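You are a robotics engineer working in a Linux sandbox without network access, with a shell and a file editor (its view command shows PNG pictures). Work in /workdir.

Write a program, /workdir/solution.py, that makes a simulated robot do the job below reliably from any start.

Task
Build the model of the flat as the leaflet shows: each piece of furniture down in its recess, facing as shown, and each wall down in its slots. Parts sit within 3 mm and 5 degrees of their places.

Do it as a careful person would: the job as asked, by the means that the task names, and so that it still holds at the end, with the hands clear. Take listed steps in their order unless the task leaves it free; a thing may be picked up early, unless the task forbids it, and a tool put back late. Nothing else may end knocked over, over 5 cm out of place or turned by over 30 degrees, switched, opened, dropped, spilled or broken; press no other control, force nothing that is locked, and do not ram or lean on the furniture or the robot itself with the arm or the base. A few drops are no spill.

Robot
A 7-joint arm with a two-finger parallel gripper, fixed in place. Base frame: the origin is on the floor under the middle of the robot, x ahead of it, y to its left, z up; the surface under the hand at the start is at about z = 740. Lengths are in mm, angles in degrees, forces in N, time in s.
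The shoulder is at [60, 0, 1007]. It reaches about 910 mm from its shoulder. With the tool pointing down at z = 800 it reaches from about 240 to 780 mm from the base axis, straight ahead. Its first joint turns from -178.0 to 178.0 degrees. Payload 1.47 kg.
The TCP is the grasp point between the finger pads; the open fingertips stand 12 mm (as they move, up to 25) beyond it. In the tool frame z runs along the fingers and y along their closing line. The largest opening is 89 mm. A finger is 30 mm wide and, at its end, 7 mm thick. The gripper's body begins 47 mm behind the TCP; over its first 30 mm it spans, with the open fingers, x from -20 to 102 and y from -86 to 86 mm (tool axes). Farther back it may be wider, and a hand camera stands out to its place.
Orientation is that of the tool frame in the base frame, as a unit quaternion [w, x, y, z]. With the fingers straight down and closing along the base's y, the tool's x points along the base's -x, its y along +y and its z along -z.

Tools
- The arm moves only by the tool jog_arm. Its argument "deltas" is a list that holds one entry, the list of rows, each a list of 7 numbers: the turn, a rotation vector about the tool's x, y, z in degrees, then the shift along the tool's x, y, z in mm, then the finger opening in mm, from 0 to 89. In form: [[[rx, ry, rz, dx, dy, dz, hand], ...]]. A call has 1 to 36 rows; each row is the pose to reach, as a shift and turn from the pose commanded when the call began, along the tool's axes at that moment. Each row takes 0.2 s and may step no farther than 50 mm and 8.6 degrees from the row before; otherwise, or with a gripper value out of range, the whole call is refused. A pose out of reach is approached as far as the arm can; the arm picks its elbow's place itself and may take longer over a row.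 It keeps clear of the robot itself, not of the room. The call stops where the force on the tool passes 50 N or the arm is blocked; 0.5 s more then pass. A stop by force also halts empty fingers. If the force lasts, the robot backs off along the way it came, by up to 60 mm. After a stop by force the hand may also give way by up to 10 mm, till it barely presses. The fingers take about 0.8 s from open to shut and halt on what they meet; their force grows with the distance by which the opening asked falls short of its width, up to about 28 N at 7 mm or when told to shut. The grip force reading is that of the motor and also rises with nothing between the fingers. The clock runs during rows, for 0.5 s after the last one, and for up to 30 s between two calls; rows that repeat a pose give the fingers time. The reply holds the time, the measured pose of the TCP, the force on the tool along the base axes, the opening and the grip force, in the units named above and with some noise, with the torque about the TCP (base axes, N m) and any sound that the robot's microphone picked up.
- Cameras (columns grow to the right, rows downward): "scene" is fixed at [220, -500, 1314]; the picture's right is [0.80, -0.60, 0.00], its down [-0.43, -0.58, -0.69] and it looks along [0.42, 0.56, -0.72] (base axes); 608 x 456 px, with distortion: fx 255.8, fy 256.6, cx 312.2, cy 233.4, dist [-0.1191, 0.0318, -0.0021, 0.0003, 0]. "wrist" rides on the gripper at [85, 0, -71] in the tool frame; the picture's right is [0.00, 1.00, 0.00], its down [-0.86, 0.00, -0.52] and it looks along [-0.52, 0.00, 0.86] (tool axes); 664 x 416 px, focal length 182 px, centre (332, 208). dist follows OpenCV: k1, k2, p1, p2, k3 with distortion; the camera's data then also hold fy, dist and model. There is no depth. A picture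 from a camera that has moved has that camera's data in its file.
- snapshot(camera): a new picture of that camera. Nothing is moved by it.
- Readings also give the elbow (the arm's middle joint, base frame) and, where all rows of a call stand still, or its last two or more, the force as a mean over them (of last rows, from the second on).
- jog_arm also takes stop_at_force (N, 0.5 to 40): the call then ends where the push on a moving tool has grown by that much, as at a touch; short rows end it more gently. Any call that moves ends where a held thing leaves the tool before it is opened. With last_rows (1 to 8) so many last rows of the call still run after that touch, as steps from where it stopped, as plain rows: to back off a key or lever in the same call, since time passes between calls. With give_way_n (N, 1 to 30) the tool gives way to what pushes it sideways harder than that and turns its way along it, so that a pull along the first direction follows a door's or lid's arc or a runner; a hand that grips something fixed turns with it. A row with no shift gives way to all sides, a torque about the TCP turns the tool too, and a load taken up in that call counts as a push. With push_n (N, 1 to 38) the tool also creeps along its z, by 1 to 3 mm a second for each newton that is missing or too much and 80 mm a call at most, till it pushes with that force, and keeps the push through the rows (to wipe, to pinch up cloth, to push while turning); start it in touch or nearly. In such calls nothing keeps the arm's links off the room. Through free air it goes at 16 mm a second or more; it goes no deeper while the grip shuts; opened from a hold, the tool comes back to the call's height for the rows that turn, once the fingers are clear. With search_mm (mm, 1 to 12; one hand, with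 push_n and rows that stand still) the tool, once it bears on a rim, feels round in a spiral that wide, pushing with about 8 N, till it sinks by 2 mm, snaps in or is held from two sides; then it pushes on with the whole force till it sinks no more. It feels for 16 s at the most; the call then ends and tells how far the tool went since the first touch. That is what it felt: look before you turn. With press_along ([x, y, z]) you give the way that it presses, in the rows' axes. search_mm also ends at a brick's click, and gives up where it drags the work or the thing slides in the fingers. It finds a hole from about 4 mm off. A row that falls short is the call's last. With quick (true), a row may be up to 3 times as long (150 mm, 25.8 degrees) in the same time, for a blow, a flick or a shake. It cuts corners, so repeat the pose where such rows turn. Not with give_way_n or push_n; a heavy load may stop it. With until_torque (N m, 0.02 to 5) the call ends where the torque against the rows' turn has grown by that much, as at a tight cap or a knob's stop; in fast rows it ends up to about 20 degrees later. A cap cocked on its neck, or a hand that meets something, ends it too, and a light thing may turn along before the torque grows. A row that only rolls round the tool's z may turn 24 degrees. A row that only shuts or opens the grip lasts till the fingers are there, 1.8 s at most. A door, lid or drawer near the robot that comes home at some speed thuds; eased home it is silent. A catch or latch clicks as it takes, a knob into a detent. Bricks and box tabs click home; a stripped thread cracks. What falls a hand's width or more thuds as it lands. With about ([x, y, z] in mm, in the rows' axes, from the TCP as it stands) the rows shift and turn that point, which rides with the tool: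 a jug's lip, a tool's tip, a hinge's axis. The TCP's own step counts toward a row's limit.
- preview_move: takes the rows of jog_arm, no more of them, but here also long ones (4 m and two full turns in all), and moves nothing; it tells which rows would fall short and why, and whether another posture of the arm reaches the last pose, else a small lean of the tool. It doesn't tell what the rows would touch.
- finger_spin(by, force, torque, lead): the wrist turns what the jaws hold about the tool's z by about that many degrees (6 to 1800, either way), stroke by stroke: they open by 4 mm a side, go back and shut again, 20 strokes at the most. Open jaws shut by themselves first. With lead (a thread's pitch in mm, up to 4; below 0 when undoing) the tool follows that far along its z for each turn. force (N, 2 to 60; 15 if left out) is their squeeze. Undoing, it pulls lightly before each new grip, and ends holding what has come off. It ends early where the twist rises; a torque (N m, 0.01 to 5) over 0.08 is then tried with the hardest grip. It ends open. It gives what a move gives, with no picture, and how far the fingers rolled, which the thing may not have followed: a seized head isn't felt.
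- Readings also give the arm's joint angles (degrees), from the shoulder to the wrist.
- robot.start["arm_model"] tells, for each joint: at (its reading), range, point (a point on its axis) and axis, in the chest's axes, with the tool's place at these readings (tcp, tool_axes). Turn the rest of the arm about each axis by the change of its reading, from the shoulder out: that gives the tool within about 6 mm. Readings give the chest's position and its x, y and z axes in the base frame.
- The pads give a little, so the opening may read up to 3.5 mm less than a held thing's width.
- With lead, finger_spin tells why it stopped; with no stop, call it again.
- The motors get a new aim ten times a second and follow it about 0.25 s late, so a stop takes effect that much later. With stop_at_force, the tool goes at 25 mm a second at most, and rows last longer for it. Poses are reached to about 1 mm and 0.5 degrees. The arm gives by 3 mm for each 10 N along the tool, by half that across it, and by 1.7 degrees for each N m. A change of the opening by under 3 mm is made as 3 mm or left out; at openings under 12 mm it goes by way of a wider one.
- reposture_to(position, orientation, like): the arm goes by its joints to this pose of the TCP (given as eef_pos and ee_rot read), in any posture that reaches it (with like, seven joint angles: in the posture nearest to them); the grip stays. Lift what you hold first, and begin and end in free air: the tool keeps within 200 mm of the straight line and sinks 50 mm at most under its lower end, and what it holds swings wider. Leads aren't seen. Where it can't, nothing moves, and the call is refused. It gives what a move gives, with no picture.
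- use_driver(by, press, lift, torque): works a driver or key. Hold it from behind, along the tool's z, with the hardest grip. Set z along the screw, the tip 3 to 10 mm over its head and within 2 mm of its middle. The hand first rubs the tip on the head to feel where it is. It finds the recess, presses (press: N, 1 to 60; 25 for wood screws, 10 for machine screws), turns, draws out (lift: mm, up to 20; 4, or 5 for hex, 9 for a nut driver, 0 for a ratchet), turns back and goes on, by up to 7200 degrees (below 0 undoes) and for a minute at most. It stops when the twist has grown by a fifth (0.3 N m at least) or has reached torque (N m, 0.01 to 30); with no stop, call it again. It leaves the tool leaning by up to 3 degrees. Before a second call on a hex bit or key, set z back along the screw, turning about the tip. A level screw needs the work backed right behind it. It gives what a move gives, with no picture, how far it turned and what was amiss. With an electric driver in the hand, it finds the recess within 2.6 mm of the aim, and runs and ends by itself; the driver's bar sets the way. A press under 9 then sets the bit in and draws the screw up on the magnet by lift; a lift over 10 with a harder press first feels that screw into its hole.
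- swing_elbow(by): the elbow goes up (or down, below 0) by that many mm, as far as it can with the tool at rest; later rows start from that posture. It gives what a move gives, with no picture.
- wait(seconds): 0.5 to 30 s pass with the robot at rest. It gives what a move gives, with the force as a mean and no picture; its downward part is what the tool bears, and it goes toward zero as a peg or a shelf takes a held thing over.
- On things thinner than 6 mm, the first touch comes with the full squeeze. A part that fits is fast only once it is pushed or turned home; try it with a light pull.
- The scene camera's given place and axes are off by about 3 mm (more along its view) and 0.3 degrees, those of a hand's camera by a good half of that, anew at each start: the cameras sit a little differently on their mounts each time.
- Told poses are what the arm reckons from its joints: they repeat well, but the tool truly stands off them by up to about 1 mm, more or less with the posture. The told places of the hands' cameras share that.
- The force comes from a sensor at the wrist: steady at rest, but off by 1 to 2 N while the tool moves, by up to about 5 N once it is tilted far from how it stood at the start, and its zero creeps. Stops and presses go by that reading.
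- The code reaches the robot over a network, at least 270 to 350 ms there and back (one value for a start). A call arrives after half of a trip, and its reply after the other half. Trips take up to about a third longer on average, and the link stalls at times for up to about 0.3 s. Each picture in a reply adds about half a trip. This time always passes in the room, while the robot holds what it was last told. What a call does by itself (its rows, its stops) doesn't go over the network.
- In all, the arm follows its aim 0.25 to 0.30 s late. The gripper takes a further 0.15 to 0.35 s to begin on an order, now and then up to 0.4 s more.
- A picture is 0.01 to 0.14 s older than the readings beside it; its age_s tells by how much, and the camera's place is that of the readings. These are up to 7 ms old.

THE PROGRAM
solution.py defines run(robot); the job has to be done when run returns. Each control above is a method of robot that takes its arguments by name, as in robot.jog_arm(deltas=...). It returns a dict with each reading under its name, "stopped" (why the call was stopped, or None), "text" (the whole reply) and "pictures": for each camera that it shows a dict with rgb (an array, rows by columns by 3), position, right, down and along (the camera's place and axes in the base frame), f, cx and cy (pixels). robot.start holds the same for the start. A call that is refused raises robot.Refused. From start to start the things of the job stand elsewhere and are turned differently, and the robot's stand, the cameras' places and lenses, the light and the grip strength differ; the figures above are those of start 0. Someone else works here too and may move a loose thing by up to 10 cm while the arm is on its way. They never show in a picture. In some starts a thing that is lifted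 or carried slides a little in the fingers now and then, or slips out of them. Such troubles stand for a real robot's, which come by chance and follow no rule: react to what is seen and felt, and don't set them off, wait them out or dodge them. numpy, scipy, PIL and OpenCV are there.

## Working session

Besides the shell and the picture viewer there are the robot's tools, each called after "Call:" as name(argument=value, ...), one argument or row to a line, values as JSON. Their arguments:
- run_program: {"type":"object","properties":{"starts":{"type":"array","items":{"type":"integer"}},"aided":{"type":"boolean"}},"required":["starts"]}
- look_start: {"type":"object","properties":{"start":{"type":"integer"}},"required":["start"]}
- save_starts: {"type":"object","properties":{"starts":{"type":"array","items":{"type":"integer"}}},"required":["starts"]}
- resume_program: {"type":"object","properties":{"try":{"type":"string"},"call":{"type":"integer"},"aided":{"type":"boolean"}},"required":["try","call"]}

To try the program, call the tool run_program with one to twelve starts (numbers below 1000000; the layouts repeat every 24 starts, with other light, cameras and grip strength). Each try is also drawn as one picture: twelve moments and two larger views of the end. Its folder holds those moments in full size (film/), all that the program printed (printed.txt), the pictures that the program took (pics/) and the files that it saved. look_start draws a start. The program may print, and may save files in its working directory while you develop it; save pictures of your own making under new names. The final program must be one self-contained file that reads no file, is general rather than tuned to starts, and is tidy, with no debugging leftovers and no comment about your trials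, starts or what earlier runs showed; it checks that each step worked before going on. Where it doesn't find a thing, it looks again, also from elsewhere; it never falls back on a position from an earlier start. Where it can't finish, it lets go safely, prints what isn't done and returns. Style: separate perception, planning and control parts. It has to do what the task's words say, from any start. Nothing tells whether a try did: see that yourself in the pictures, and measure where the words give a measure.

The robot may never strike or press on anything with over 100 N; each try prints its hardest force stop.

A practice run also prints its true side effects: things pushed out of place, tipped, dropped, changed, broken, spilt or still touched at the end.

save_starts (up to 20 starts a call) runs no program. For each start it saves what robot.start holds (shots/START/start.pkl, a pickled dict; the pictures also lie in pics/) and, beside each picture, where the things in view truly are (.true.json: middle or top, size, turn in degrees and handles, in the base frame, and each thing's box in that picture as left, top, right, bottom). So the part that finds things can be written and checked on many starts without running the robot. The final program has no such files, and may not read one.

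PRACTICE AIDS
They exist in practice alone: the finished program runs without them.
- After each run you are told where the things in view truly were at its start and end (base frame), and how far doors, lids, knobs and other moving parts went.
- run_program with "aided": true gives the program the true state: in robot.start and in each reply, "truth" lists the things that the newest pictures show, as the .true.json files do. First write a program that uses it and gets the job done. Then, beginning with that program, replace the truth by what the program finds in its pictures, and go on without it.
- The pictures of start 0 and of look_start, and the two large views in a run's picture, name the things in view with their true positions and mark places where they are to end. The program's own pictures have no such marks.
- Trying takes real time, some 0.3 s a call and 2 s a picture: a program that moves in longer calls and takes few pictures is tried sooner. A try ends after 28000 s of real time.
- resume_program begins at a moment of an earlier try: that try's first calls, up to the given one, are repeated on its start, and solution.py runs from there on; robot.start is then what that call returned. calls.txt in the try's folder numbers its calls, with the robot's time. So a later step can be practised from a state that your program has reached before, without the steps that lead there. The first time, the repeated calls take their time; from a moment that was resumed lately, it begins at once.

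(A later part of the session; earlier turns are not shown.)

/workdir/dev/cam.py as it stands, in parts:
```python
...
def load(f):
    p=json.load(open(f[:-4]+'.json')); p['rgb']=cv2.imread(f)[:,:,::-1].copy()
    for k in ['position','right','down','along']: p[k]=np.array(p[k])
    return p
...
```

```bash
cd /workdir && ls -la . src dev && cat build.sh && cat src/a_geometry.py
```

```text
.:
total 60
drwxr-xr-x  8 agent agent  4096 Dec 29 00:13 .
drwxr-xr-x 22 root  root   4096 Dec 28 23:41 ..
-rwxr-xr-x  1 agent agent   108 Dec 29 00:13 build.sh
drwxr-xr-x  2 agent agent  4096 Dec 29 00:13 dev
drwxr-xr-x  2 agent agent  4096 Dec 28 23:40 pics
drwxr-xr-x  9 agent agent  4096 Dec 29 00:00 runs
drwxr-xr-x 26 agent agent  4096 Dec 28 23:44 shots
-rw-r--r--  1 agent agent 21204 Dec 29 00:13 solution.py
drwxr-xr-x  2 agent agent  4096 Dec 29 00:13 src
drwxr-xr-x  3 agent agent  4096 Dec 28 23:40 start0

dev:
total 43628
drwxr-xr-x 2 agent agent     4096 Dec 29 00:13 .
drwxr-xr-x 8 agent agent     4096 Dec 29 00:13 ..
-rw-r--r-- 1 agent agent 38218475 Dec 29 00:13 V0.pkl
-rw-r--r-- 1 agent agent     3624 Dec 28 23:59 ba_plate.py
-rw-r--r-- 1 agent agent     1469 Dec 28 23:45 base.py
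-rw-r--r-- 1 agent agent     1805 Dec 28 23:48 cam.py
-rw-r--r-- 1 agent agent      316 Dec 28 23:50 crops.py
-rw-r--r-- 1 agent agent    21204 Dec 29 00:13 lib.py
-rw-r--r-- 1 agent agent  1460262 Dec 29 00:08 m1.png
-rw-r--r-- 1 agent agent  1716104 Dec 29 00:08 m2.png
-rw-r--r-- 1 agent agent  3206345 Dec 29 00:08 m3.png
-rw-r--r-- 1 agent agent      615 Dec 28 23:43 mont.py
-rw-r--r-- 1 agent agent     2935 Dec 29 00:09 plate0.py
-rw-r--r-- 1 agent agent      674 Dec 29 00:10 plates.json
-rw-r--r-- 1 agent agent      679 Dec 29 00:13 t1.py
-rw-r--r-- 1 agent agent     1621 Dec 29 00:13 util.py

src:
total 40
drwxr-xr-x 2 agent agent 4096 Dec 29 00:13 .
drwxr-xr-x 8 agent agent 4096 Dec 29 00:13 ..
-rw-r--r-- 1 agent agent 5415 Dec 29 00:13 a_geometry.py
-rw-r--r-- 1 agent agent 5541 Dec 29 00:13 b_kit.py
-rw-r--r-- 1 agent agent 1602 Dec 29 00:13 b_zhand.py
-rw-r--r-- 1 agent agent 8646 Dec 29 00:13 c_vision.py
#!/bin/bash
cd /workdir; cat $(ls src/*.py | LC_ALL=C sort) > dev/lib.py; cat dev/lib.py "$@" > solution.py
"""Builds the model flat: furniture into its recesses, then the walls into their slots.

Parts: geometry, the kit (what the leaflet shows), perception, planning, control, the job.
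Lengths are in mm, angles in degrees, forces in N. Poses are 4 x 4 matrices.
"""
import itertools
from dataclasses import dataclass, field

import cv2
import numpy as np
from scipy import ndimage
from scipy.optimize import least_squares
from scipy.spatial.transform import Rotation

# ======================================================================================
# Geometry
# ======================================================================================

UP = np.array([0.0, 0.0, 1.0])


def shift(x=0.0, y=0.0, z=0.0):
    pose = np.eye(4)
    pose[:3, 3] = x, y, z
    return pose


def turn(x=0.0, y=0.0, z=0.0):
    """The pose that turns by this rotation vector."""
    pose = np.eye(4)
    pose[:3, :3] = cv2.Rodrigues(np.radians([float(x), float(y), float(z)]))[0]
    return pose


def twist(step):
    """The pose for a rotation vector and a shift, given as six numbers."""
    return shift(*step[3:]) @ turn(*step[:3])


def untwist(pose):
    return np.r_[Rotation.from_matrix(pose[:3, :3]).as_rotvec(degrees=True), pose[:3, 3]]


def inverse(pose):
    back = np.eye(4)
    back[:3, :3] = pose[:3, :3].T
    back[:3, 3] = -pose[:3, :3].T @ pose[:3, 3]
    return back


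def carry(pose, points):
    return np.asarray(points, float) @ pose[:3, :3].T + pose[:3, 3]


def heading(pose):
    return float(np.degrees(np.arctan2(pose[1, 0], pose[0, 0])))


def lean(pose):
    """The angle between the pose's z axis and the vertical."""
    return float(np.degrees(np.arccos(np.clip(pose[2, 2], -1, 1))))


def level(pose, z=None):
    """The upright pose nearest to this one, if wanted at another height."""
    return shift(pose[0, 3], pose[1, 3], pose[2, 3] if z is None else z) @ turn(z=heading(pose))


def apart(a, b):
    """The distance and the angle between two poses."""
    step = untwist(inverse(a) @ b)
    return float(np.linalg.norm(step[3:])), float(np.linalg.norm(step[:3]))


def between(a, b, part):
    return a @ twist(untwist(inverse(a) @ b) * part)


def unit(vectors):
    return vectors / np.maximum(np.linalg.norm(vectors, axis=-1, keepdims=True), 1e-9)


def spread(low, high, step):
    """Evenly spaced numbers between two ends, about a step apart."""
    count = max(1, int(round((high - low) / step)))
    return low + (np.arange(count) + 0.5) * (high - low) / count


class Boxes:
    """A set of oriented boxes, for lines of sight and for clearances."""

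    def __init__(self, axes=(), centres=(), halves=()):
        self.axes = np.reshape(axes, (-1, 3, 3)).astype(float)
        self.centres = np.reshape(centres, (-1, 3)).astype(float)
        self.halves = np.reshape(halves, (-1, 3)).astype(float)

    @classmethod
    def spanning(cls, *spans):
        """Boxes along the axes, each given as x0, x1, y0, y1, z0, z1."""
        spans = np.reshape(spans, (-1, 3, 2)).astype(float)
        return cls([np.eye(3)] * len(spans), spans.mean(2), np.abs(np.diff(spans)[..., 0]) / 2)

    def __len__(self):
        return len(self.centres)

    def __add__(self, other):
        return Boxes(np.r_[self.axes, other.axes], np.r_[self.centres, other.centres],
                     np.r_[self.halves, other.halves])

    def at(self, pose):
        return Boxes(pose[:3, :3] @ self.axes, carry(pose, self.centres), self.halves)

    def grown(self, margin):
        return Boxes(self.axes, self.centres, np.maximum(self.halves + margin, 0.01))

    def corners(self):
        signs = np.array(list(itertools.product((-1, 1), repeat=3)))
        reach = np.einsum("bij,bkj->bki", self.axes, self.halves[:, None] * signs)
        return (self.centres[:, None] + reach).reshape(-1, 3)

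    def hide(self, points, eye):
        """Which of the points can't be seen from the eye."""
        if not len(self) or not len(points):
            return np.zeros(len(points), bool)
        start = np.einsum("bi,bij->bj", eye - self.centres, self.axes)[:, None]
        way = (points - eye) @ self.axes
        way = np.where(np.abs(way) < 1e-9, 1e-9, way)
        middle, reach = -start / way, self.halves[:, None] / np.abs(way)
        enter, leave = (middle - reach).max(2), (middle + reach).min(2)
        return ((enter < leave) & (leave > 0) & (enter < 1)).any(0)

    def gap(self, other, far=60.0):
        """The clearance to other boxes, at most `far`; below zero where they overlap."""
        if not len(self) or not len(other):
            return far
        offset = other.centres[None] - self.centres[:, None]
        radii = np.linalg.norm(self.halves, axis=1)[:, None] + np.linalg.norm(other.halves, axis=1)
        i, j = np.nonzero(np.linalg.norm(offset, axis=2) - radii < far)
        if not len(i):
            return far
        a, b = self.axes[i].transpose(0, 2, 1), other.axes[j].transpose(0, 2, 1)
        crossed = np.cross(a[:, :, None], b[:, None]).reshape(-1, 9, 3)
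        ways = unit(np.concatenate([a, b, crossed], 1))
        extent = (np.abs(ways @ self.axes[i]) @ self.halves[i][..., None]
                  + np.abs(ways @ other.axes[j]) @ other.halves[j][..., None])[..., 0]
        gaps = np.abs(ways @ offset[i, j][..., None])[..., 0] - extent
        gaps[np.linalg.norm(ways, axis=2) < 0.5] = -np.inf
        return float(min(far, gaps.max(1).min()))
```

```bash
cd /workdir && cat src/b_kit.py src/b_zhand.py src/c_vision.py
```

```text
# ======================================================================================
# The kit: the parts' shapes, and their places as the leaflet shows them
# ======================================================================================

class Shape:
    """A thing made of coloured blocks (colour, x0, x1, y0, y1, z0, z1), standing on z = 0.

    Its front looks along -y. `paint` lies flush in the blocks' faces. From these come the
    sample points on its edges and faces that pictures are compared with.
    """

    def __init__(self, blocks, paint=(), step=3.0):
        self.blocks = Boxes.spanning(*[block[1:] for block in blocks])
        corners = self.blocks.corners()
        self.low, self.high = corners.min(0), corners.max(0)
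        self.size = self.high - self.low
        self.hull = Boxes.spanning(np.c_[self.low, self.high])
        self.colour_names = np.array([block[0] for block in [*blocks, *paint]] + [""])
        self.spans = np.reshape([block[1:] for block in [*blocks, *paint]], (-1, 3, 2))
        self.edge_points, self.edge_ways = self._sample_edges(step)
        self.edge_light = np.zeros_like(self.edge_ways)
        self.face_points, self.face_normals, self.face_colours = self._sample_faces(step)

    def colour_at(self, points):
        inside = ((points[:, None] > self.spans[..., 0])
                  & (points[:, None] < self.spans[..., 1])).all(2)
        last = inside.shape[1] - 1 - inside[:, ::-1].argmax(1)
        return self.colour_names[np.where(inside.any(1), last, -1)]

    def _sample_edges(self, step):
        points, ways, axes = [], [], np.eye(3)
        for span, (a, b, c) in itertools.product(self.spans, [(0, 1, 2), (1, 2, 0), (2, 0, 1)]):
            if span[a, 1] - span[a, 0] < 4:
                continue
            for u, v in itertools.product(span[b], span[c]):
                line = np.outer(spread(span[a, 0] + 1, span[a, 1] - 1, step), axes[a])
                line += u * axes[b] + v * axes[c]
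                around = np.array([self.colour_at(line + 0.1 * (i * axes[b] + j * axes[c]))
                                   for i in (-1, 1) for j in (-1, 1)]).T
                real = [list(row).count("") % 2 == 1 or ("" in row and len(set(row)) > 2)
                        for row in around]
                points += list(line[real])
                ways += [axes[a]] * sum(real)
        points, first = np.unique(np.round(points, 2), axis=0, return_index=True)
        return points, np.array(ways)[first]

    def _sample_faces(self, step):
        points, normals = [], []
        for span, axis, side in itertools.product(self.spans[:len(self.blocks)], range(3), (0, 1)):
            ticks = [[span[k, side]] if k == axis else spread(*span[k], step) for k in range(3)]
            grid = np.array(list(itertools.product(*ticks)))
            normal = np.eye(3)[axis] * (2 * side - 1)
            bare = grid[self.colour_at(grid + 0.1 * normal) == ""]
            points += list(bare)
            normals += [normal] * len(bare)
        points, normals = np.array(points), np.array(normals)
        return points, normals, self.colour_at(points - 0.1 * normals)


RECESSES = [(-85, 103, 120, 24), (-105, 40, 80, 32), (15, 80, 24, 70), (62, 104, 38, 22),
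            (122, 75, 46, 80), (119, -20, 52, 24), (10, -69, 34, 88), (-137, -75, 16, 70),
            (60, -105, 34, 20), (130, -82, 30, 66)]
ROUND_RECESS = (-65, -70, 14)
SLOTS = [(-153, 65.5, 5.7, 83), (-153, -71.5, 5.7, 71), (153, 0, 5.7, 200), (0, 123, 260, 5.7),
         (-72.5, -123, 135, 5.7), (75, -123, 90, 5.7), (35, 76.5, 5.7, 61), (35, -57.5, 5.7, 99),
         (46, -40, 10, 5.7), (118, -40, 46, 5.7)]
PLATE_SIZE = (340, 280, 26)
FLOOR_SIZE = (312, 252)


class Plate:
    """The model's base. Its origin is the middle of its top, x to the right, y to the back."""

    def __init__(self):
        length, width, height = PLATE_SIZE
        self.blocks = self.hull = Boxes.spanning(
            (-length / 2, length / 2, -width / 2, width / 2, -height, 0))
        points, light = [], []
        for x, y, *size in RECESSES + SLOTS:
            for axis, sign in itertools.product((0, 1), (-1, 1)):
                outward, along = np.eye(3)[axis] * sign, np.eye(3)[1 - axis]
                reach = size[1 - axis] / 2 - 1.5
                for place in spread(-reach, reach, 4):
                    points.append([x, y, 0] + outward * (size[axis] / 2 + 0.25) + along * place)
                    light.append(outward)
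        x, y, radius = ROUND_RECESS
        for angle in spread(0, 2 * np.pi, 0.3):
            light.append([np.cos(angle), np.sin(angle), 0])
            points.append([x, y, 0] + np.multiply(light[-1], radius + 0.25))
        points, light = np.array(points), np.array(light)
        on_floor = (np.abs(points + light)[:, :2] < np.divide(FLOOR_SIZE, 2)).all(1)
        self.edge_points, self.edge_light = points[on_floor], light[on_floor]
        self.edge_ways = np.cross(UP, self.edge_light)

    @staticmethod
    def brightness(x, y):
        """How light the empty plate is at these places, from 0 to 1."""
        floor = (np.abs(x) < FLOOR_SIZE[0] / 2) & (np.abs(y) < FLOOR_SIZE[1] / 2)
        light = np.where(floor, np.where(x < 35, 1.0, np.where(y > -40, 0.8, 0.6)), 0.3)
        for cx, cy, length, width in RECESSES + SLOTS:
            light[(np.abs(x - cx) < length / 2) & (np.abs(y - cy) < width / 2)] = 0.1
        light[np.hypot(x - ROUND_RECESS[0], y - ROUND_RECESS[1]) < ROUND_RECESS[2]] = 0.1
        return light


PLATE = Plate()


# ======================================================================================
# The hand's shape
# ======================================================================================

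WIDEST = 89.0
CAMERA_PLACE = np.array([85.0, 0.0, -71.0])


def tip_reach(opening):
    """How far the fingertips stand beyond the TCP."""
    return float(np.interp(opening, [0, 6, 16, 24, 34, 46, 55, 70, 89],
                           [24.1, 24.6, 25.1, 25.1, 24.5, 23.2, 21.8, 18.5, 12.2]))


def finger_boxes(opening):
    tip, inner = tip_reach(opening), opening / 2
    spans = []
    for side in (-1, 1):
        for half, near, far, low, high in [(15.5, 0, 7, 0, 40), (8.5, 7, 11.5, 9, 40),
                                           (13, 1, 19, 38, 66), (9, 17, 34, 43, 72),
                                           (9, 32, 50, 52, 92)]:
            spans.append((-half, half, side * (inner + near), side * (inner + far),
                          tip - high, tip - low))
    return Boxes.spanning(*spans)


PALM = Boxes.spanning((-26, 35, -52, 52, -100, -46.5))
HAND_BODY = PALM + Boxes.spanning((-40, 40, -52, 52, -190, -85), (-62, -30, -22, 22, -128, -83),
                                  (35, 80, -10, 10, -128, -78), (76, 112, -18, 18, -102, -58),
                                  (-55, 55, -55, 55, -300, -190))


def hand_boxes(opening):
    return finger_boxes(opening) + HAND_BODY


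def hand_outline(opening):
    """What of the hand stands in the wrist camera's way, with room for the mount's play."""
    return (finger_boxes(opening) + PALM).grown(np.array([2.5, 2.0, 2.5]))


# ======================================================================================
# Perception: pictures, and poses from edges
# ======================================================================================

class View:
    """A picture with its camera. A wrist picture also knows the hand that stands in it."""

    def __init__(self, picture, tool=None, opening=None):
        self.rgb = np.asarray(picture["rgb"], np.uint8)
        self.told = shift(*picture["position"])
        axes = np.array([picture["right"], picture["down"], picture["along"]], float).T
        self.told[:3, :3] = Rotation.from_matrix(axes).as_matrix()
        self.pose = self.told
        self.focal = np.array([picture["f"], picture.get("fy", picture["f"])], float)
        self.centre = np.array([picture["cx"], picture["cy"]], float) - 0.5
        self.distortion = np.array(picture.get("dist", np.zeros(5)), float)
        self.tool = tool
        self.hand = Boxes() if tool is None else hand_outline(opening).at(tool)

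    @property
    def eye(self):
        return self.pose[:3, 3]

    def project(self, points):
        """The pixels of these points; far outside the picture for those behind the camera."""
        local = (points - self.eye) @ self.pose[:3, :3]
        ahead = local[..., 2] > 0.3 * np.linalg.norm(local, axis=-1)
        flat = local[..., :2] / np.where(ahead, local[..., 2], 1e9)[..., None]
        if self.distortion.any():
            k1, k2, p1, p2, k3 = self.distortion
            x, y = flat[..., 0], flat[..., 1]
            r2 = x * x + y * y
            gain = 1 + r2 * (k1 + r2 * (k2 + r2 * k3))
            flat = np.stack([x * gain + 2 * p1 * x * y + p2 * (r2 + 2 * x * x),
                             y * gain + 2 * p2 * x * y + p1 * (r2 + 2 * y * y)], -1)
        return np.where(ahead[..., None], flat * self.focal + self.centre, -1e4)

    def frames(self, pixels, margin=2):
        size = np.array(self.rgb.shape[1::-1])
        return ((pixels > margin) & (pixels < size - 1 - margin)).all(-1)

    def sees(self, points, screens):
        """Which points lie in the picture, hidden neither by the screens nor by the hand."""
        seen = self.frames(self.project(points))
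        seen[seen] = ~(screens + self.hand).hide(points[seen], self.eye)
        return seen


def read_pixels(image, pixels):
    """The image's values at these pixels, in between them too."""
    pixels = np.asarray(pixels, np.float32)
    if pixels.ndim == 2:
        return read_pixels(image, pixels[:, None])[:, 0]
    return cv2.remap(image, pixels[..., 0], pixels[..., 1], cv2.INTER_LINEAR,
                     borderMode=cv2.BORDER_REPLICATE)


@dataclass
class Fit:
    """A pose that was fitted to edges: how many were in view and what share of them agree."""
    pose: np.ndarray
    count: int = 0
    share: float = 0.0


def find_edges(view, shape, pose, screens, window):
    """Looks across each visible edge of the shape for the edge in the picture.

    Gives the edge points, the pixel normals, the pixels found and their weights.
    """
    points = carry(pose, shape.edge_points)
    seen = view.sees(points, screens + shape.blocks.grown(-0.05).at(pose))
    points, axes = points[seen], pose[:3, :3].T
    pixels = view.project(points)
    along = view.project(points + 0.1 * shape.edge_ways[seen] @ axes) - pixels
    stretch = np.linalg.norm(along, axis=1) / 0.1
    along = unit(along)
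    normals = along[:, ::-1] * [1, -1]
    if not len(points):
        return points, normals, pixels, np.zeros(0)
    offsets = np.arange(-2 * window - 4, 2 * window + 5) / 2
    lines = pixels[:, None] + offsets[:, None] * normals[:, None]
    image = view.rgb.astype(np.float32)
    profile = sum(read_pixels(image, lines + k * along[:, None]) for k in (-1, 0, 1)) / 3
    slope = 2 * ndimage.gaussian_filter1d(profile, 1.0, axis=1, order=1, mode="nearest")
    lighter = view.project(points + 0.1 * shape.edge_light[seen] @ axes) - pixels
    sign = np.sign((lighter * normals).sum(1))[:, None]
    strength = np.where(sign == 0, np.sqrt((slope ** 2).mean(2)), sign * slope.mean(2))
    inner = strength[:, 1:-1]
    peaks = (inner >= strength[:, :-2]) & (inner > strength[:, 2:]) & (inner > 0)
    peaks &= np.abs(offsets[1:-1]) <= window
    appeal = peaks * np.sqrt(np.abs(inner)) * np.exp(-0.5 * (offsets[1:-1] / window) ** 2)
    best, rows = appeal.argmax(1) + 1, np.arange(len(points))
    before, top, after = (strength[rows, best + k] for k in (-1, 0, 1))
    found = offsets[best] + 0.25 * (before - after) / np.minimum(before - 2 * top + after, -1e-6)
    weights = peaks.any(1) * top ** 2 / (top ** 2 + 36) * np.minimum(1, stretch / 0.8)
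    return shape.edge_points[seen], normals, pixels + found[:, None] * normals, weights


def fit_pose(shape, pose, views, slack, screens=Boxes(), windows=(5, 3, 2, 1.5), anchor=None):
    """Moves the shape until its edges lie on those in the pictures.

    `slack` tells how far it may be expected to turn about and shift along its own axes,
    counted from `anchor`.
    """
    anchor = pose if anchor is None else anchor
    stiffness = 1 / np.maximum(slack, 1e-3) ** 2
    nudges = [twist(step) for step in 0.01 * np.eye(6)]
    for window in windows:
        found = [find_edges(view, shape, pose, screens, window) for view in views]
        weights = np.concatenate([edges[3] for edges in found])
        if len(weights) < 6:
            return Fit(pose)

        def misses(trial):
            return np.concatenate([((view.project(carry(trial, points)) - pixels) * normals).sum(1)
                                   for view, (points, normals, pixels, _) in zip(views, found)])

        for _ in range(3):
            miss = misses(pose)
            slopes = np.array([misses(pose @ nudge) - miss for nudge in nudges]).T / 0.01
            trust = weights / (1 + (miss / (0.3 * window)) ** 2) ** 2
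            normal = slopes.T @ (slopes * trust[:, None]) + np.diag(stiffness)
            pull = slopes.T @ (trust * miss) + stiffness * untwist(inverse(anchor) @ pose)
            pose = pose @ twist(-np.linalg.solve(normal, pull))
    agree = (np.abs(misses(pose)) < 0.8) & (weights > 0.15)
    return Fit(pose, len(weights), float(agree.mean()))


def find_plate(view, height):
    """The plate's rough pose and how well it matches, from its pattern of recesses."""
    cell, half = 5.0, 46
    xs, ys = np.arange(-400, 1100, cell), np.arange(-1000, 1000, cell)
    pixels = view.project(np.stack([*np.meshgrid(xs, ys), np.full((len(ys), len(xs)), height)], -1))
    grey = cv2.GaussianBlur(view.rgb.mean(2).astype(np.float32), (0, 0), 0.8)
    ground = np.where(view.frames(pixels), read_pixels(grey, pixels), np.float32(grey.mean()))
    fine = np.arange(-half * cell, half * cell + 1)
    pattern = cv2.GaussianBlur(PLATE.brightness(*np.meshgrid(fine, fine)), (0, 0), cell / 2)
    x, y = np.meshgrid(fine[::int(cell)], fine[::int(cell)])
    best = (-1.0, None)
    for yaw in range(0, 360, 3):
        local = np.stack([x, y], -1) @ turn(z=yaw)[:2, :2]
        mask = (np.abs(local) < np.divide(PLATE_SIZE[:2], 2)).all(2).astype(np.float32)
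        kernel = read_pixels(pattern, local + half * cell)
        kernel = (kernel - kernel[mask > 0].mean()) * mask
        energy = cv2.filter2D(ground ** 2, -1, mask) - cv2.filter2D(ground, -1, mask) ** 2 / mask.sum()
        match = (cv2.filter2D(ground, -1, kernel / np.linalg.norm(kernel))
                 / np.sqrt(np.maximum(energy, 0) + 25 * mask.sum()))
        row, column = np.unravel_index(match.argmax(), match.shape)
        if match[row, column] > best[0]:
            best = (float(match[row, column]), shift(xs[column], ys[row], height) @ turn(z=yaw))
    return best


def calibrate_mount(views, sightings, height=None):
    """How the wrist camera truly sits on its mount, and the plate's pose.

    Each sighting is the plate's pose in the frame of that view's camera; `height` is that of
    the plate's top where it has been felt.
    """
    first = level(views[0].told @ sightings[0])

    def unpack(numbers):
        return twist(numbers[:6]), first @ shift(*numbers[6:9]) @ turn(z=numbers[9])

    def misses(numbers):
        mount, plate = unpack(numbers)
        rows = [untwist(inverse(plate) @ view.told @ mount @ sighting) / np.repeat([0.06, 0.4], 3)
                for view, sighting in zip(views, sightings)]
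        rows.append(numbers[:6] / np.repeat([0.25, 2.0], 3))
        rows.append([0.0 if height is None else (plate[2, 3] - height) / 0.3])
        return np.concatenate(rows)

    return unpack(least_squares(misses, np.zeros(10), loss="soft_l1").x)
```

```bash
cd /workdir && cat dev/util.py dev/cam.py dev/base.py dev/mont.py dev/t1.py; cat dev/plates.json | head -c 1500
```

```text
import sys; sys.path.insert(0,'/workdir/dev')
from lib import *
import cam, json, glob, pickle, time
from mont import mont
np.set_printoptions(precision=2,suppress=True,linewidth=220)
_cam=shift(85,0,-71); _cam[:3,:3]=np.array([[0,1,0],[-0.8563,0,-0.5165],[-0.5165,0,0.8563]]).T
def wview(p,opening=89):
    v=View(p); return View(p,v.told@inverse(_cam),opening)
def draw(view,items,screens=Boxes(),scale=2):
    im=cv2.resize(view.rgb[:,:,::-1].copy(),None,fx=scale,fy=scale,interpolation=cv2.INTER_CUBIC)
    for sh,po in items:
        P=carry(po,sh.edge_points); P=P[view.sees(P,screens+sh.blocks.grown(-.05).at(po))]
        for u in (view.project(P)+.5)*scale-.5: cv2.circle(im,(int(round(u[0]*16)),int(round(u[1]*16))),12,(0,0,255),-1,cv2.LINE_AA,4)
    return im
def face(view,pose,o,ex,ey,xr,yr,res,grid=True):
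    xs=np.arange(xr[0],xr[1],res); ys=np.arange(yr[1],yr[0],-res)
    X=carry(pose,np.array(o)+xs[None,:,None]*np.array(ex)+ys[:,None,None]*np.array(ey))
    uv=view.project(X).astype('f4'); im=cv2.remap(view.rgb[:,:,::-1].copy(),uv[...,0],uv[...,1],cv2.INTER_CUBIC)
    if grid:
        for x in range(int(np.ceil(xr[0]/10))*10,int(xr[1])+1,10):
            for y in range(int(np.ceil(yr[0]/10))*10,int(yr[1])+1,10):
                cv2.drawMarker(im,(int(round((x-xr[0])/res)),int(round((yr[1]-y)/res))),(0,0,255) if x or y else (255,0,255),0,5)
    return im
def truth0(s):
    T={}
    for c in ['scene','wrist']:
        for t in json.load(open(f'/workdir/shots/{s%24}/pics/000_{c}.true.json'))['things']: T[t['name'][6:]]=shift(*t['centre'][:2],t['foot_top_z'][0])@turn(z=t['yaw'])
    return T
import numpy as np, cv2, pickle, json
def rays(p,uv):
    uv=np.asarray(uv,float).reshape(-1,2)
    K=np.array([[p['f'],0,p['cx']],[0,p.get('fy',p['f']),p['cy']],[0,0,1]])
    n=cv2.undistortPoints(uv.reshape(-1,1,2),K,np.array(p.get('dist',np.zeros(5)),float)).reshape(-1,2)
    R=np.array([p['right'],p['down'],p['along']])
    return np.c_[n,np.ones(len(n))]@R
def onz(p,uv,z):
    d=rays(p,uv); o=np.array(p['position'])
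    return o+d*((z-o[2])/d[:,2:3])
def proj(p,X):
    R=np.array([p['right'],p['down'],p['along']])
    c=(np.asarray(X,float).reshape(-1,3)-np.array(p['position']))@R.T
    x=c[:,0]/c[:,2];y=c[:,1]/c[:,2]
    if 'dist' in p:
        k1,k2,p1,p2,k3=p['dist'];r2=x*x+y*y;g=1+k1*r2+k2*r2*r2+k3*r2**3
        x,y=x*g+2*p1*x*y+p2*(r2+2*x*x),y*g+p1*(r2+2*y*y)+2*p2*x*y
    return np.c_[p['f']*x+p['cx'],p.get('fy',p['f'])*y+p['cy']]
def tri(ps,uvs):
    A=np.zeros((3,3));b=np.zeros(3)
    for p,uv in zip(ps,uvs):
        d=rays(p,uv)[0];d/=np.linalg.norm(d);M=np.eye(3)-np.outer(d,d);A+=M;b+=M@np.array(p['position'])
    return np.linalg.solve(A,b)
def start(s): return pickle.load(open(f'/workdir/shots/{s}/start.pkl','rb'))
def load(f):
    p=json.load(open(f[:-4]+'.json')); p['rgb']=cv2.imread(f)[:,:,::-1].copy()
    for k in ['position','right','down','along']: p[k]=np.array(p[k])
    return p
def rect(p,o,ex,ey,xr,yr,res):
    xs=np.arange(xr[0],xr[1],res); ys=np.arange(yr[1],yr[0],-res)
    X=np.array(o)+xs[None,:,None]*np.array(ex)+ys[:,None,None]*np.array(ey)
    uv=proj(p,X).reshape(len(ys),len(xs),2).astype(np.float32)
    return cv2.remap(np.ascontiguousarray(p['rgb'][:,:,::-1]),uv[...,0],uv[...,1],cv2.INTER_CUBIC)
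def wrists(run):
    import glob
    return [load(f) for f in sorted(glob.glob(f'/workdir/runs/{run}/pics/*_wrist.png'),key=lambda f:(len(f),f))]
import numpy as np, pickle
from scipy.spatial.transform import Rotation as Rot
np.set_printoptions(precision=2,suppress=True,linewidth=160)
def rmat(q): return Rot.from_quat([q[1],q[2],q[3],q[0]]).as_matrix()
def quat(R):
    q=Rot.from_matrix(R).as_quat(); return [float(q[3]),float(q[0]),float(q[1]),float(q[2])]
def down(yaw=0,tilt=0):
    return Rot.from_euler('z',yaw,degrees=True).as_matrix()@Rot.from_euler('y',180-tilt,degrees=True).as_matrix()
CAM=np.array([85,0,-71.])
class Arm:
    def __init__(s,robot):
        s.r=robot; s.last=robot.start; s.hand=89; s.n=0
    @property
    def p(s): return np.array(s.last['eef_pos'],float)
    @property
    def R(s): return rmat(s.last['ee_rot'])
    def go(s,p,R=None,hand=None,step=45,hold=0,**kw):
        if hand is not None: s.hand=hand
        R=s.R if R is None else R
        d=s.R.T@(np.array(p,float)-s.p); rv=Rot.from_matrix(s.R.T@R).as_rotvec(degrees=True)
        n=int(max(1,np.ceil(np.linalg.norm(d)/step),np.ceil(np.linalg.norm(rv)/8)))
        rows=[[*map(float,rv*k/n),*map(float,d*k/n),s.hand] for k in range(1,n+1)]
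        rows+=[rows[-1]]*hold
        s.last=s.r.jog_arm(deltas=[rows],**kw)
        print('go',np.array(p),'->',s.p,'err',s.p-p,'rot',Rot.from_matrix(s.R@R.T).as_rotvec(degrees=True),s.last['stopped'],list(s.last.get('pictures',{})),s.last['time'],s.last['joint angles'])
        return s.last
    def snap(s,c='wrist'):
        r=s.r.snapshot(camera=c); return r['pictures'][c]
import cv2,sys,numpy as np
def mont(files,out,cols=3,scale=1.0):
    ims=[cv2.imread(f) if isinstance(f,str) else f for f in files]
    h=max(i.shape[0] for i in ims); w=max(i.shape[1] for i in ims)
    rows=(len(ims)+cols-1)//cols
    M=np.zeros((rows*h,cols*w,3),np.uint8)
    for k,i in enumerate(ims):
        M[k//cols*h:k//cols*h+i.shape[0],k%cols*w:k%cols*w+i.shape[1]]=i
    if scale!=1: M=cv2.resize(M,None,fx=scale,fy=scale,interpolation=cv2.INTER_CUBIC if scale>1 else cv2.INTER_AREA)
    cv2.imwrite(out,M)
if __name__=='__main__':
    mont(sys.argv[4:],sys.argv[1],int(sys.argv[2]),float(sys.argv[3]))
from util import *
V=[wview(p) for p in cam.wrists('006_start0')[1:]]+[wview(p) for p in cam.wrists('004_start0')[1:]]+[wview(p) for p in cam.wrists('007_start0')[1:]]
P0=shift(518,0,766)@turn(z=-90);vs=[];ss=[]
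for v in V[:4]+V[-15:-7]:
    t0=time.time();f=fit_pose(PLATE,P0,[v],[1,1,1,5,5,5],windows=(6,4,2,1.5)); print(f.count,round(f.share,2),untwist(inverse(P0)@f.pose),round(time.time()-t0,2))
    if f.count>300: vs.append(v);ss.append(inverse(v.pose)@f.pose)
for h in (None,766):
    M,P=calibrate_mount(vs,ss,h);print(untwist(M),untwist(P))
for v,s in zip(vs,ss): print(untwist(inverse(P)@v.told@M@s))
for v in V: v.pose=v.told@M
pickle.dump(V,open('dev/V0.pkl','wb'))
{"0": [515.0, -5.0, 270.0], "1": [330.0, 400.0, 315.0], "2": [365.0, 365.0, 315.0], "3": [475.0, 5.0, 270.0], "4": [365.0, 435.0, 315.0], "5": [470.0, 50.0, 270.0], "6": [365.0, 435.0, 315.0], "7": [440.0, 360.0, 315.0], "8": [470.0, 45.0, 270.0], "9": [570.0, -50.0, 270.0], "10": [470.0, 50.0, 270.0], "11": [520.0, 100.0, 270.0], "12": [465.0, 45.0, 270.0], "13": [370.0, 370.0, 315.0], "14": [470.0, 10.0, 270.0], "15": [370.0, 435.0, 315.0], "16": [465.0, 0.0, 270.0], "17": [405.0, 330.0, 315.0], "18": [465.0, 100.0, 270.0], "19": [470.0, 50.0, 270.0], "20": [465.0, -40.0, 270.0], "21": [365.0, 360.0, 315.0], "22": [365.0, 365.0, 315.0], "23": [465.0, 50.0, 270.0]}
```

View /workdir/start0/pics/000_scene.png

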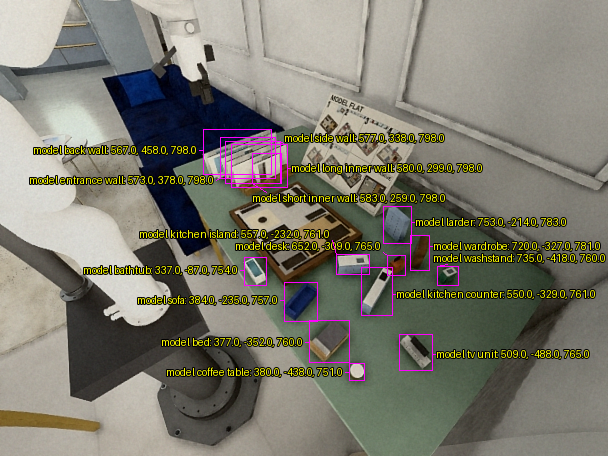

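View /workdir/start0/pics/000_wrist.png

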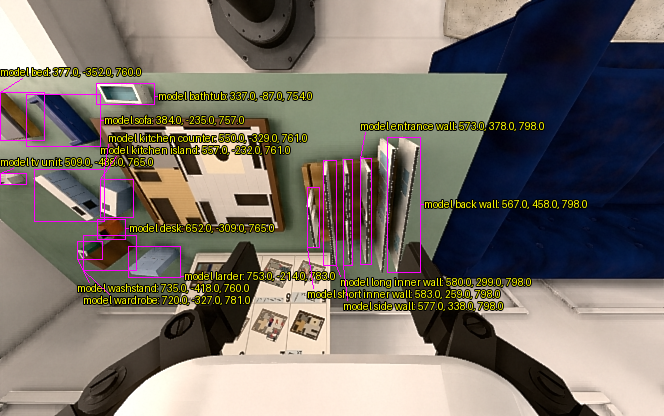

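```bash
cd /workdir && python3 -c "
import json
for c in ['scene','wrist']:
    d=json.load(open(f'shots/0/pics/000_{c}.true.json'))
    print({k:v for k,v in d.items() if k!='things'})
    for t in d['things']: print(t)
"; ls runs runs/*/pics | head -120
```

```text
{'time_s': 0.0}
{'name': 'model sofa', 'centre': [384.0, -235.0, 757.0], 'size': [88.0, 34.0, 34.0], 'yaw': 16.0, 'tilt': 0, 'foot_top_z': [740.0, 774.0], 'box': [284, 282, 317, 321]}
{'name': 'model coffee table', 'centre': [380.0, -438.0, 751.0], 'size': [28.0, 28.0, 23.0], 'yaw': 80.0, 'tilt': 0, 'foot_top_z': [740.0, 763.0], 'box': [349, 363, 364, 380]}
{'name': 'model tv unit', 'centre': [509.0, -488.0, 765.0], 'size': [70.0, 16.0, 50.0], 'yaw': -95.0, 'tilt': 0, 'foot_top_z': [740.0, 790.0], 'box': [399, 334, 432, 370]}
{'name': 'model bed', 'centre': [377.0, -352.0, 760.0], 'size': [46.0, 80.0, 40.0], 'yaw': 98.0, 'tilt': 0, 'foot_top_z': [740.0, 780.0], 'box': [309, 320, 349, 362]}
{'name': 'model bathtub', 'centre': [337.0, -87.0, 754.0], 'size': [66.0, 30.0, 28.0], 'yaw': -92.0, 'tilt': 0, 'foot_top_z': [740.0, 768.0], 'box': [244, 257, 266, 285]}
{'name': 'model washstand', 'centre': [735.0, -418.0, 760.0], 'size': [34.0, 20.0, 40.0], 'yaw': -16.0, 'tilt': 0, 'foot_top_z': [740.0, 780.0], 'box': [437, 266, 458, 285]}
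{'name': 'model desk', 'centre': [652.0, -309.0, 765.0], 'size': [38.0, 22.0, 50.0], 'yaw': -7.0, 'tilt': 0, 'foot_top_z': [740.0, 790.0], 'box': [387, 255, 405, 275]}
{'name': 'model kitchen island', 'centre': [557.0, -232.0, 761.0], 'size': [80.0, 32.0, 42.0], 'yaw': -33.0, 'tilt': 0, 'foot_top_z': [740.0, 782.0], 'box': [336, 254, 369, 274]}
{'name': 'model kitchen counter', 'centre': [550.0, -329.0, 761.0], 'size': [120.0, 24.0, 42.0], 'yaw': -161.0, 'tilt': 0, 'foot_top_z': [740.0, 782.0], 'box': [361, 267, 392, 315]}
{'name': 'model larder', 'centre': [753.0, -214.0, 783.0], 'size': [70.0, 24.0, 86.0], 'yaw': -98.0, 'tilt': 0, 'foot_top_z': [740.0, 826.0], 'box': [383, 206, 411, 243]}
{'name': 'model wardrobe', 'centre': [720.0, -327.0, 781.0], 'size': [52.0, 24.0, 82.0], 'yaw': 29.0, 'tilt': 0, 'foot_top_z': [740.0, 822.0], 'box': [410, 235, 429, 270]}
{'name': 'model long inner wall', 'centre': [580.0, 299.0, 798.0], 'size': [238.0, 6.0, 100.0], 'yaw': 5.0, 'tilt': 0, 'foot_top_z': [748.0, 848.0], 'box': [231, 144, 287, 187]}
{'name': 'model short inner wall', 'centre': [583.0, 259.0, 798.0], 'size': [110.0, 6.0, 100.0], 'yaw': 5.0, 'tilt': 0, 'foot_top_z': [748.0, 848.0], 'box': [252, 153, 281, 183]}
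{'name': 'model entrance wall', 'centre': [573.0, 378.0, 798.0], 'size': [238.0, 6.0, 100.0], 'yaw': 5.0, 'tilt': 0, 'foot_top_z': [748.0, 848.0], 'box': [220, 137, 275, 178]}
{'name': 'model side wall', 'centre': [577.0, 338.0, 798.0], 'size': [238.0, 6.0, 100.0], 'yaw': 5.0, 'tilt': 0, 'foot_top_z': [748.0, 848.0], 'box': [225, 141, 280, 183]}
{'name': 'model back wall', 'centre': [567.0, 458.0, 798.0], 'size': [312.0, 6.0, 100.0], 'yaw': 5.0, 'tilt': 0, 'foot_top_z': [748.0, 848.0], 'box': [203, 129, 271, 174]}
{'time_s': 0.0}
{'name': 'model sofa', 'centre': [384.0, -235.0, 757.0], 'size': [88.0, 34.0, 34.0], 'yaw': 16.0, 'tilt': 0, 'foot_top_z': [740.0, 774.0], 'box': [26, 94, 100, 146]}
{'name': 'model coffee table', 'centre': [380.0, -438.0, 751.0], 'size': [28.0, 28.0, 23.0], 'yaw': 80.0, 'tilt': 0, 'foot_top_z': [740.0, 763.0]}
{'name': 'model tv unit', 'centre': [509.0, -488.0, 765.0], 'size': [70.0, 16.0, 50.0], 'yaw': -95.0, 'tilt': 0, 'foot_top_z': [740.0, 790.0], 'box': [0, 173, 26, 184]}
{'name': 'model bed', 'centre': [377.0, -352.0, 760.0], 'size': [46.0, 80.0, 40.0], 'yaw': 98.0, 'tilt': 0, 'foot_top_z': [740.0, 780.0], 'box': [0, 92, 44, 140]}
{'name': 'model bathtub', 'centre': [337.0, -87.0, 754.0], 'size': [66.0, 30.0, 28.0], 'yaw': -92.0, 'tilt': 0, 'foot_top_z': [740.0, 768.0], 'box': [96, 83, 154, 104]}
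{'name': 'model washstand', 'centre': [735.0, -418.0, 760.0], 'size': [34.0, 20.0, 40.0], 'yaw': -16.0, 'tilt': 0, 'foot_top_z': [740.0, 780.0], 'box': [77, 241, 102, 259]}
{'name': 'model desk', 'centre': [652.0, -309.0, 765.0], 'size': [38.0, 22.0, 50.0], 'yaw': -7.0, 'tilt': 0, 'foot_top_z': [740.0, 790.0], 'box': [97, 219, 125, 239]}
{'name': 'model kitchen island', 'centre': [557.0, -232.0, 761.0], 'size': [80.0, 32.0, 42.0], 'yaw': -33.0, 'tilt': 0, 'foot_top_z': [740.0, 782.0], 'box': [100, 179, 133, 217]}
{'name': 'model kitchen counter', 'centre': [550.0, -329.0, 761.0], 'size': [120.0, 24.0, 42.0], 'yaw': -161.0, 'tilt': 0, 'foot_top_z': [740.0, 782.0], 'box': [34, 169, 104, 221]}
{'name': 'model larder', 'centre': [753.0, -214.0, 783.0], 'size': [70.0, 24.0, 86.0], 'yaw': -98.0, 'tilt': 0, 'foot_top_z': [740.0, 826.0], 'box': [128, 246, 180, 277]}
{'name': 'model wardrobe', 'centre': [720.0, -327.0, 781.0], 'size': [52.0, 24.0, 82.0], 'yaw': 29.0, 'tilt': 0, 'foot_top_z': [740.0, 822.0], 'box': [83, 235, 136, 270]}
{'name': 'model long inner wall', 'centre': [580.0, 299.0, 798.0], 'size': [238.0, 6.0, 100.0], 'yaw': 5.0, 'tilt': 0, 'foot_top_z': [748.0, 848.0], 'box': [323, 160, 336, 265]}
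{'name': 'model short inner wall', 'centre': [583.0, 259.0, 798.0], 'size': [110.0, 6.0, 100.0], 'yaw': 5.0, 'tilt': 0, 'foot_top_z': [748.0, 848.0], 'box': [307, 187, 319, 247]}
{'name': 'model entrance wall', 'centre': [573.0, 378.0, 798.0], 'size': [238.0, 6.0, 100.0], 'yaw': 5.0, 'tilt': 0, 'foot_top_z': [748.0, 848.0], 'box': [360, 158, 371, 264]}
{'name': 'model side wall', 'centre': [577.0, 338.0, 798.0], 'size': [238.0, 6.0, 100.0], 'yaw': 5.0, 'tilt': 0, 'foot_top_z': [748.0, 848.0], 'box': [343, 159, 352, 265]}
{'name': 'model back wall', 'centre': [567.0, 458.0, 798.0], 'size': [312.0, 6.0, 100.0], 'yaw': 5.0, 'tilt': 0, 'foot_top_z': [748.0, 848.0], 'box': [387, 137, 420, 272]}
runs:
002_start1
004_start0
005_start0
006_start0
007_start0
008_start0
009_start0

runs/002_start1/pics:
000_scene.json
000_scene.png
000_wrist.json
000_wrist.png

runs/004_start0/pics:
000_scene.json
000_scene.png
000_wrist.json
000_wrist.png
002_wrist.json
002_wrist.png
005_wrist.json
005_wrist.png
007_wrist.json
007_wrist.png
009_wrist.json
009_wrist.png
012_wrist.json
012_wrist.png
014_wrist.json
014_wrist.png
017_wrist.json
017_wrist.png
019_wrist.json
019_wrist.png
023_wrist.json
023_wrist.png
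025_wrist.json
025_wrist.png
027_wrist.json
027_wrist.png
030_wrist.json
030_wrist.png
032_wrist.json
032_wrist.png
034_wrist.json
034_wrist.png
037_wrist.json
037_wrist.png
039_wrist.json
039_wrist.png

runs/005_start0/pics:
000_scene.json
000_scene.png
000_wrist.json
000_wrist.png
005_wrist.json
005_wrist.png
007_wrist.json
007_wrist.png
010_wrist.json
010_wrist.png
012_wrist.json
012_wrist.png
014_wrist.json
014_wrist.png
017_wrist.json
017_wrist.png
019_wrist.json
019_wrist.png
021_wrist.json
021_wrist.png
024_wrist.json
024_wrist.png
026_wrist.json
026_wrist.png
029_wrist.json
029_wrist.png
031_wrist.json
031_wrist.png

runs/006_start0/pics:
000_scene.json
000_scene.png
000_wrist.json
000_wrist.png
005_wrist.json
005_wrist.png
009_wrist.json
009_wrist.png
013_wrist.json
013_wrist.png
016_wrist.json
016_wrist.png
021_wrist.json
021_wrist.png
026_wrist.json
026_wrist.png
031_wrist.json
031_wrist.png
035_wrist.json
035_wrist.png
041_wrist.json
041_wrist.png
046_wrist.json
046_wrist.png
051_wrist.json
051_wrist.png
056_wrist.json
056_wrist.png
061_wrist.json
061_wrist.png
066_wrist.json
066_wrist.png
071_wrist.json
071_wrist.png
076_wrist.json
076_wrist.png
```

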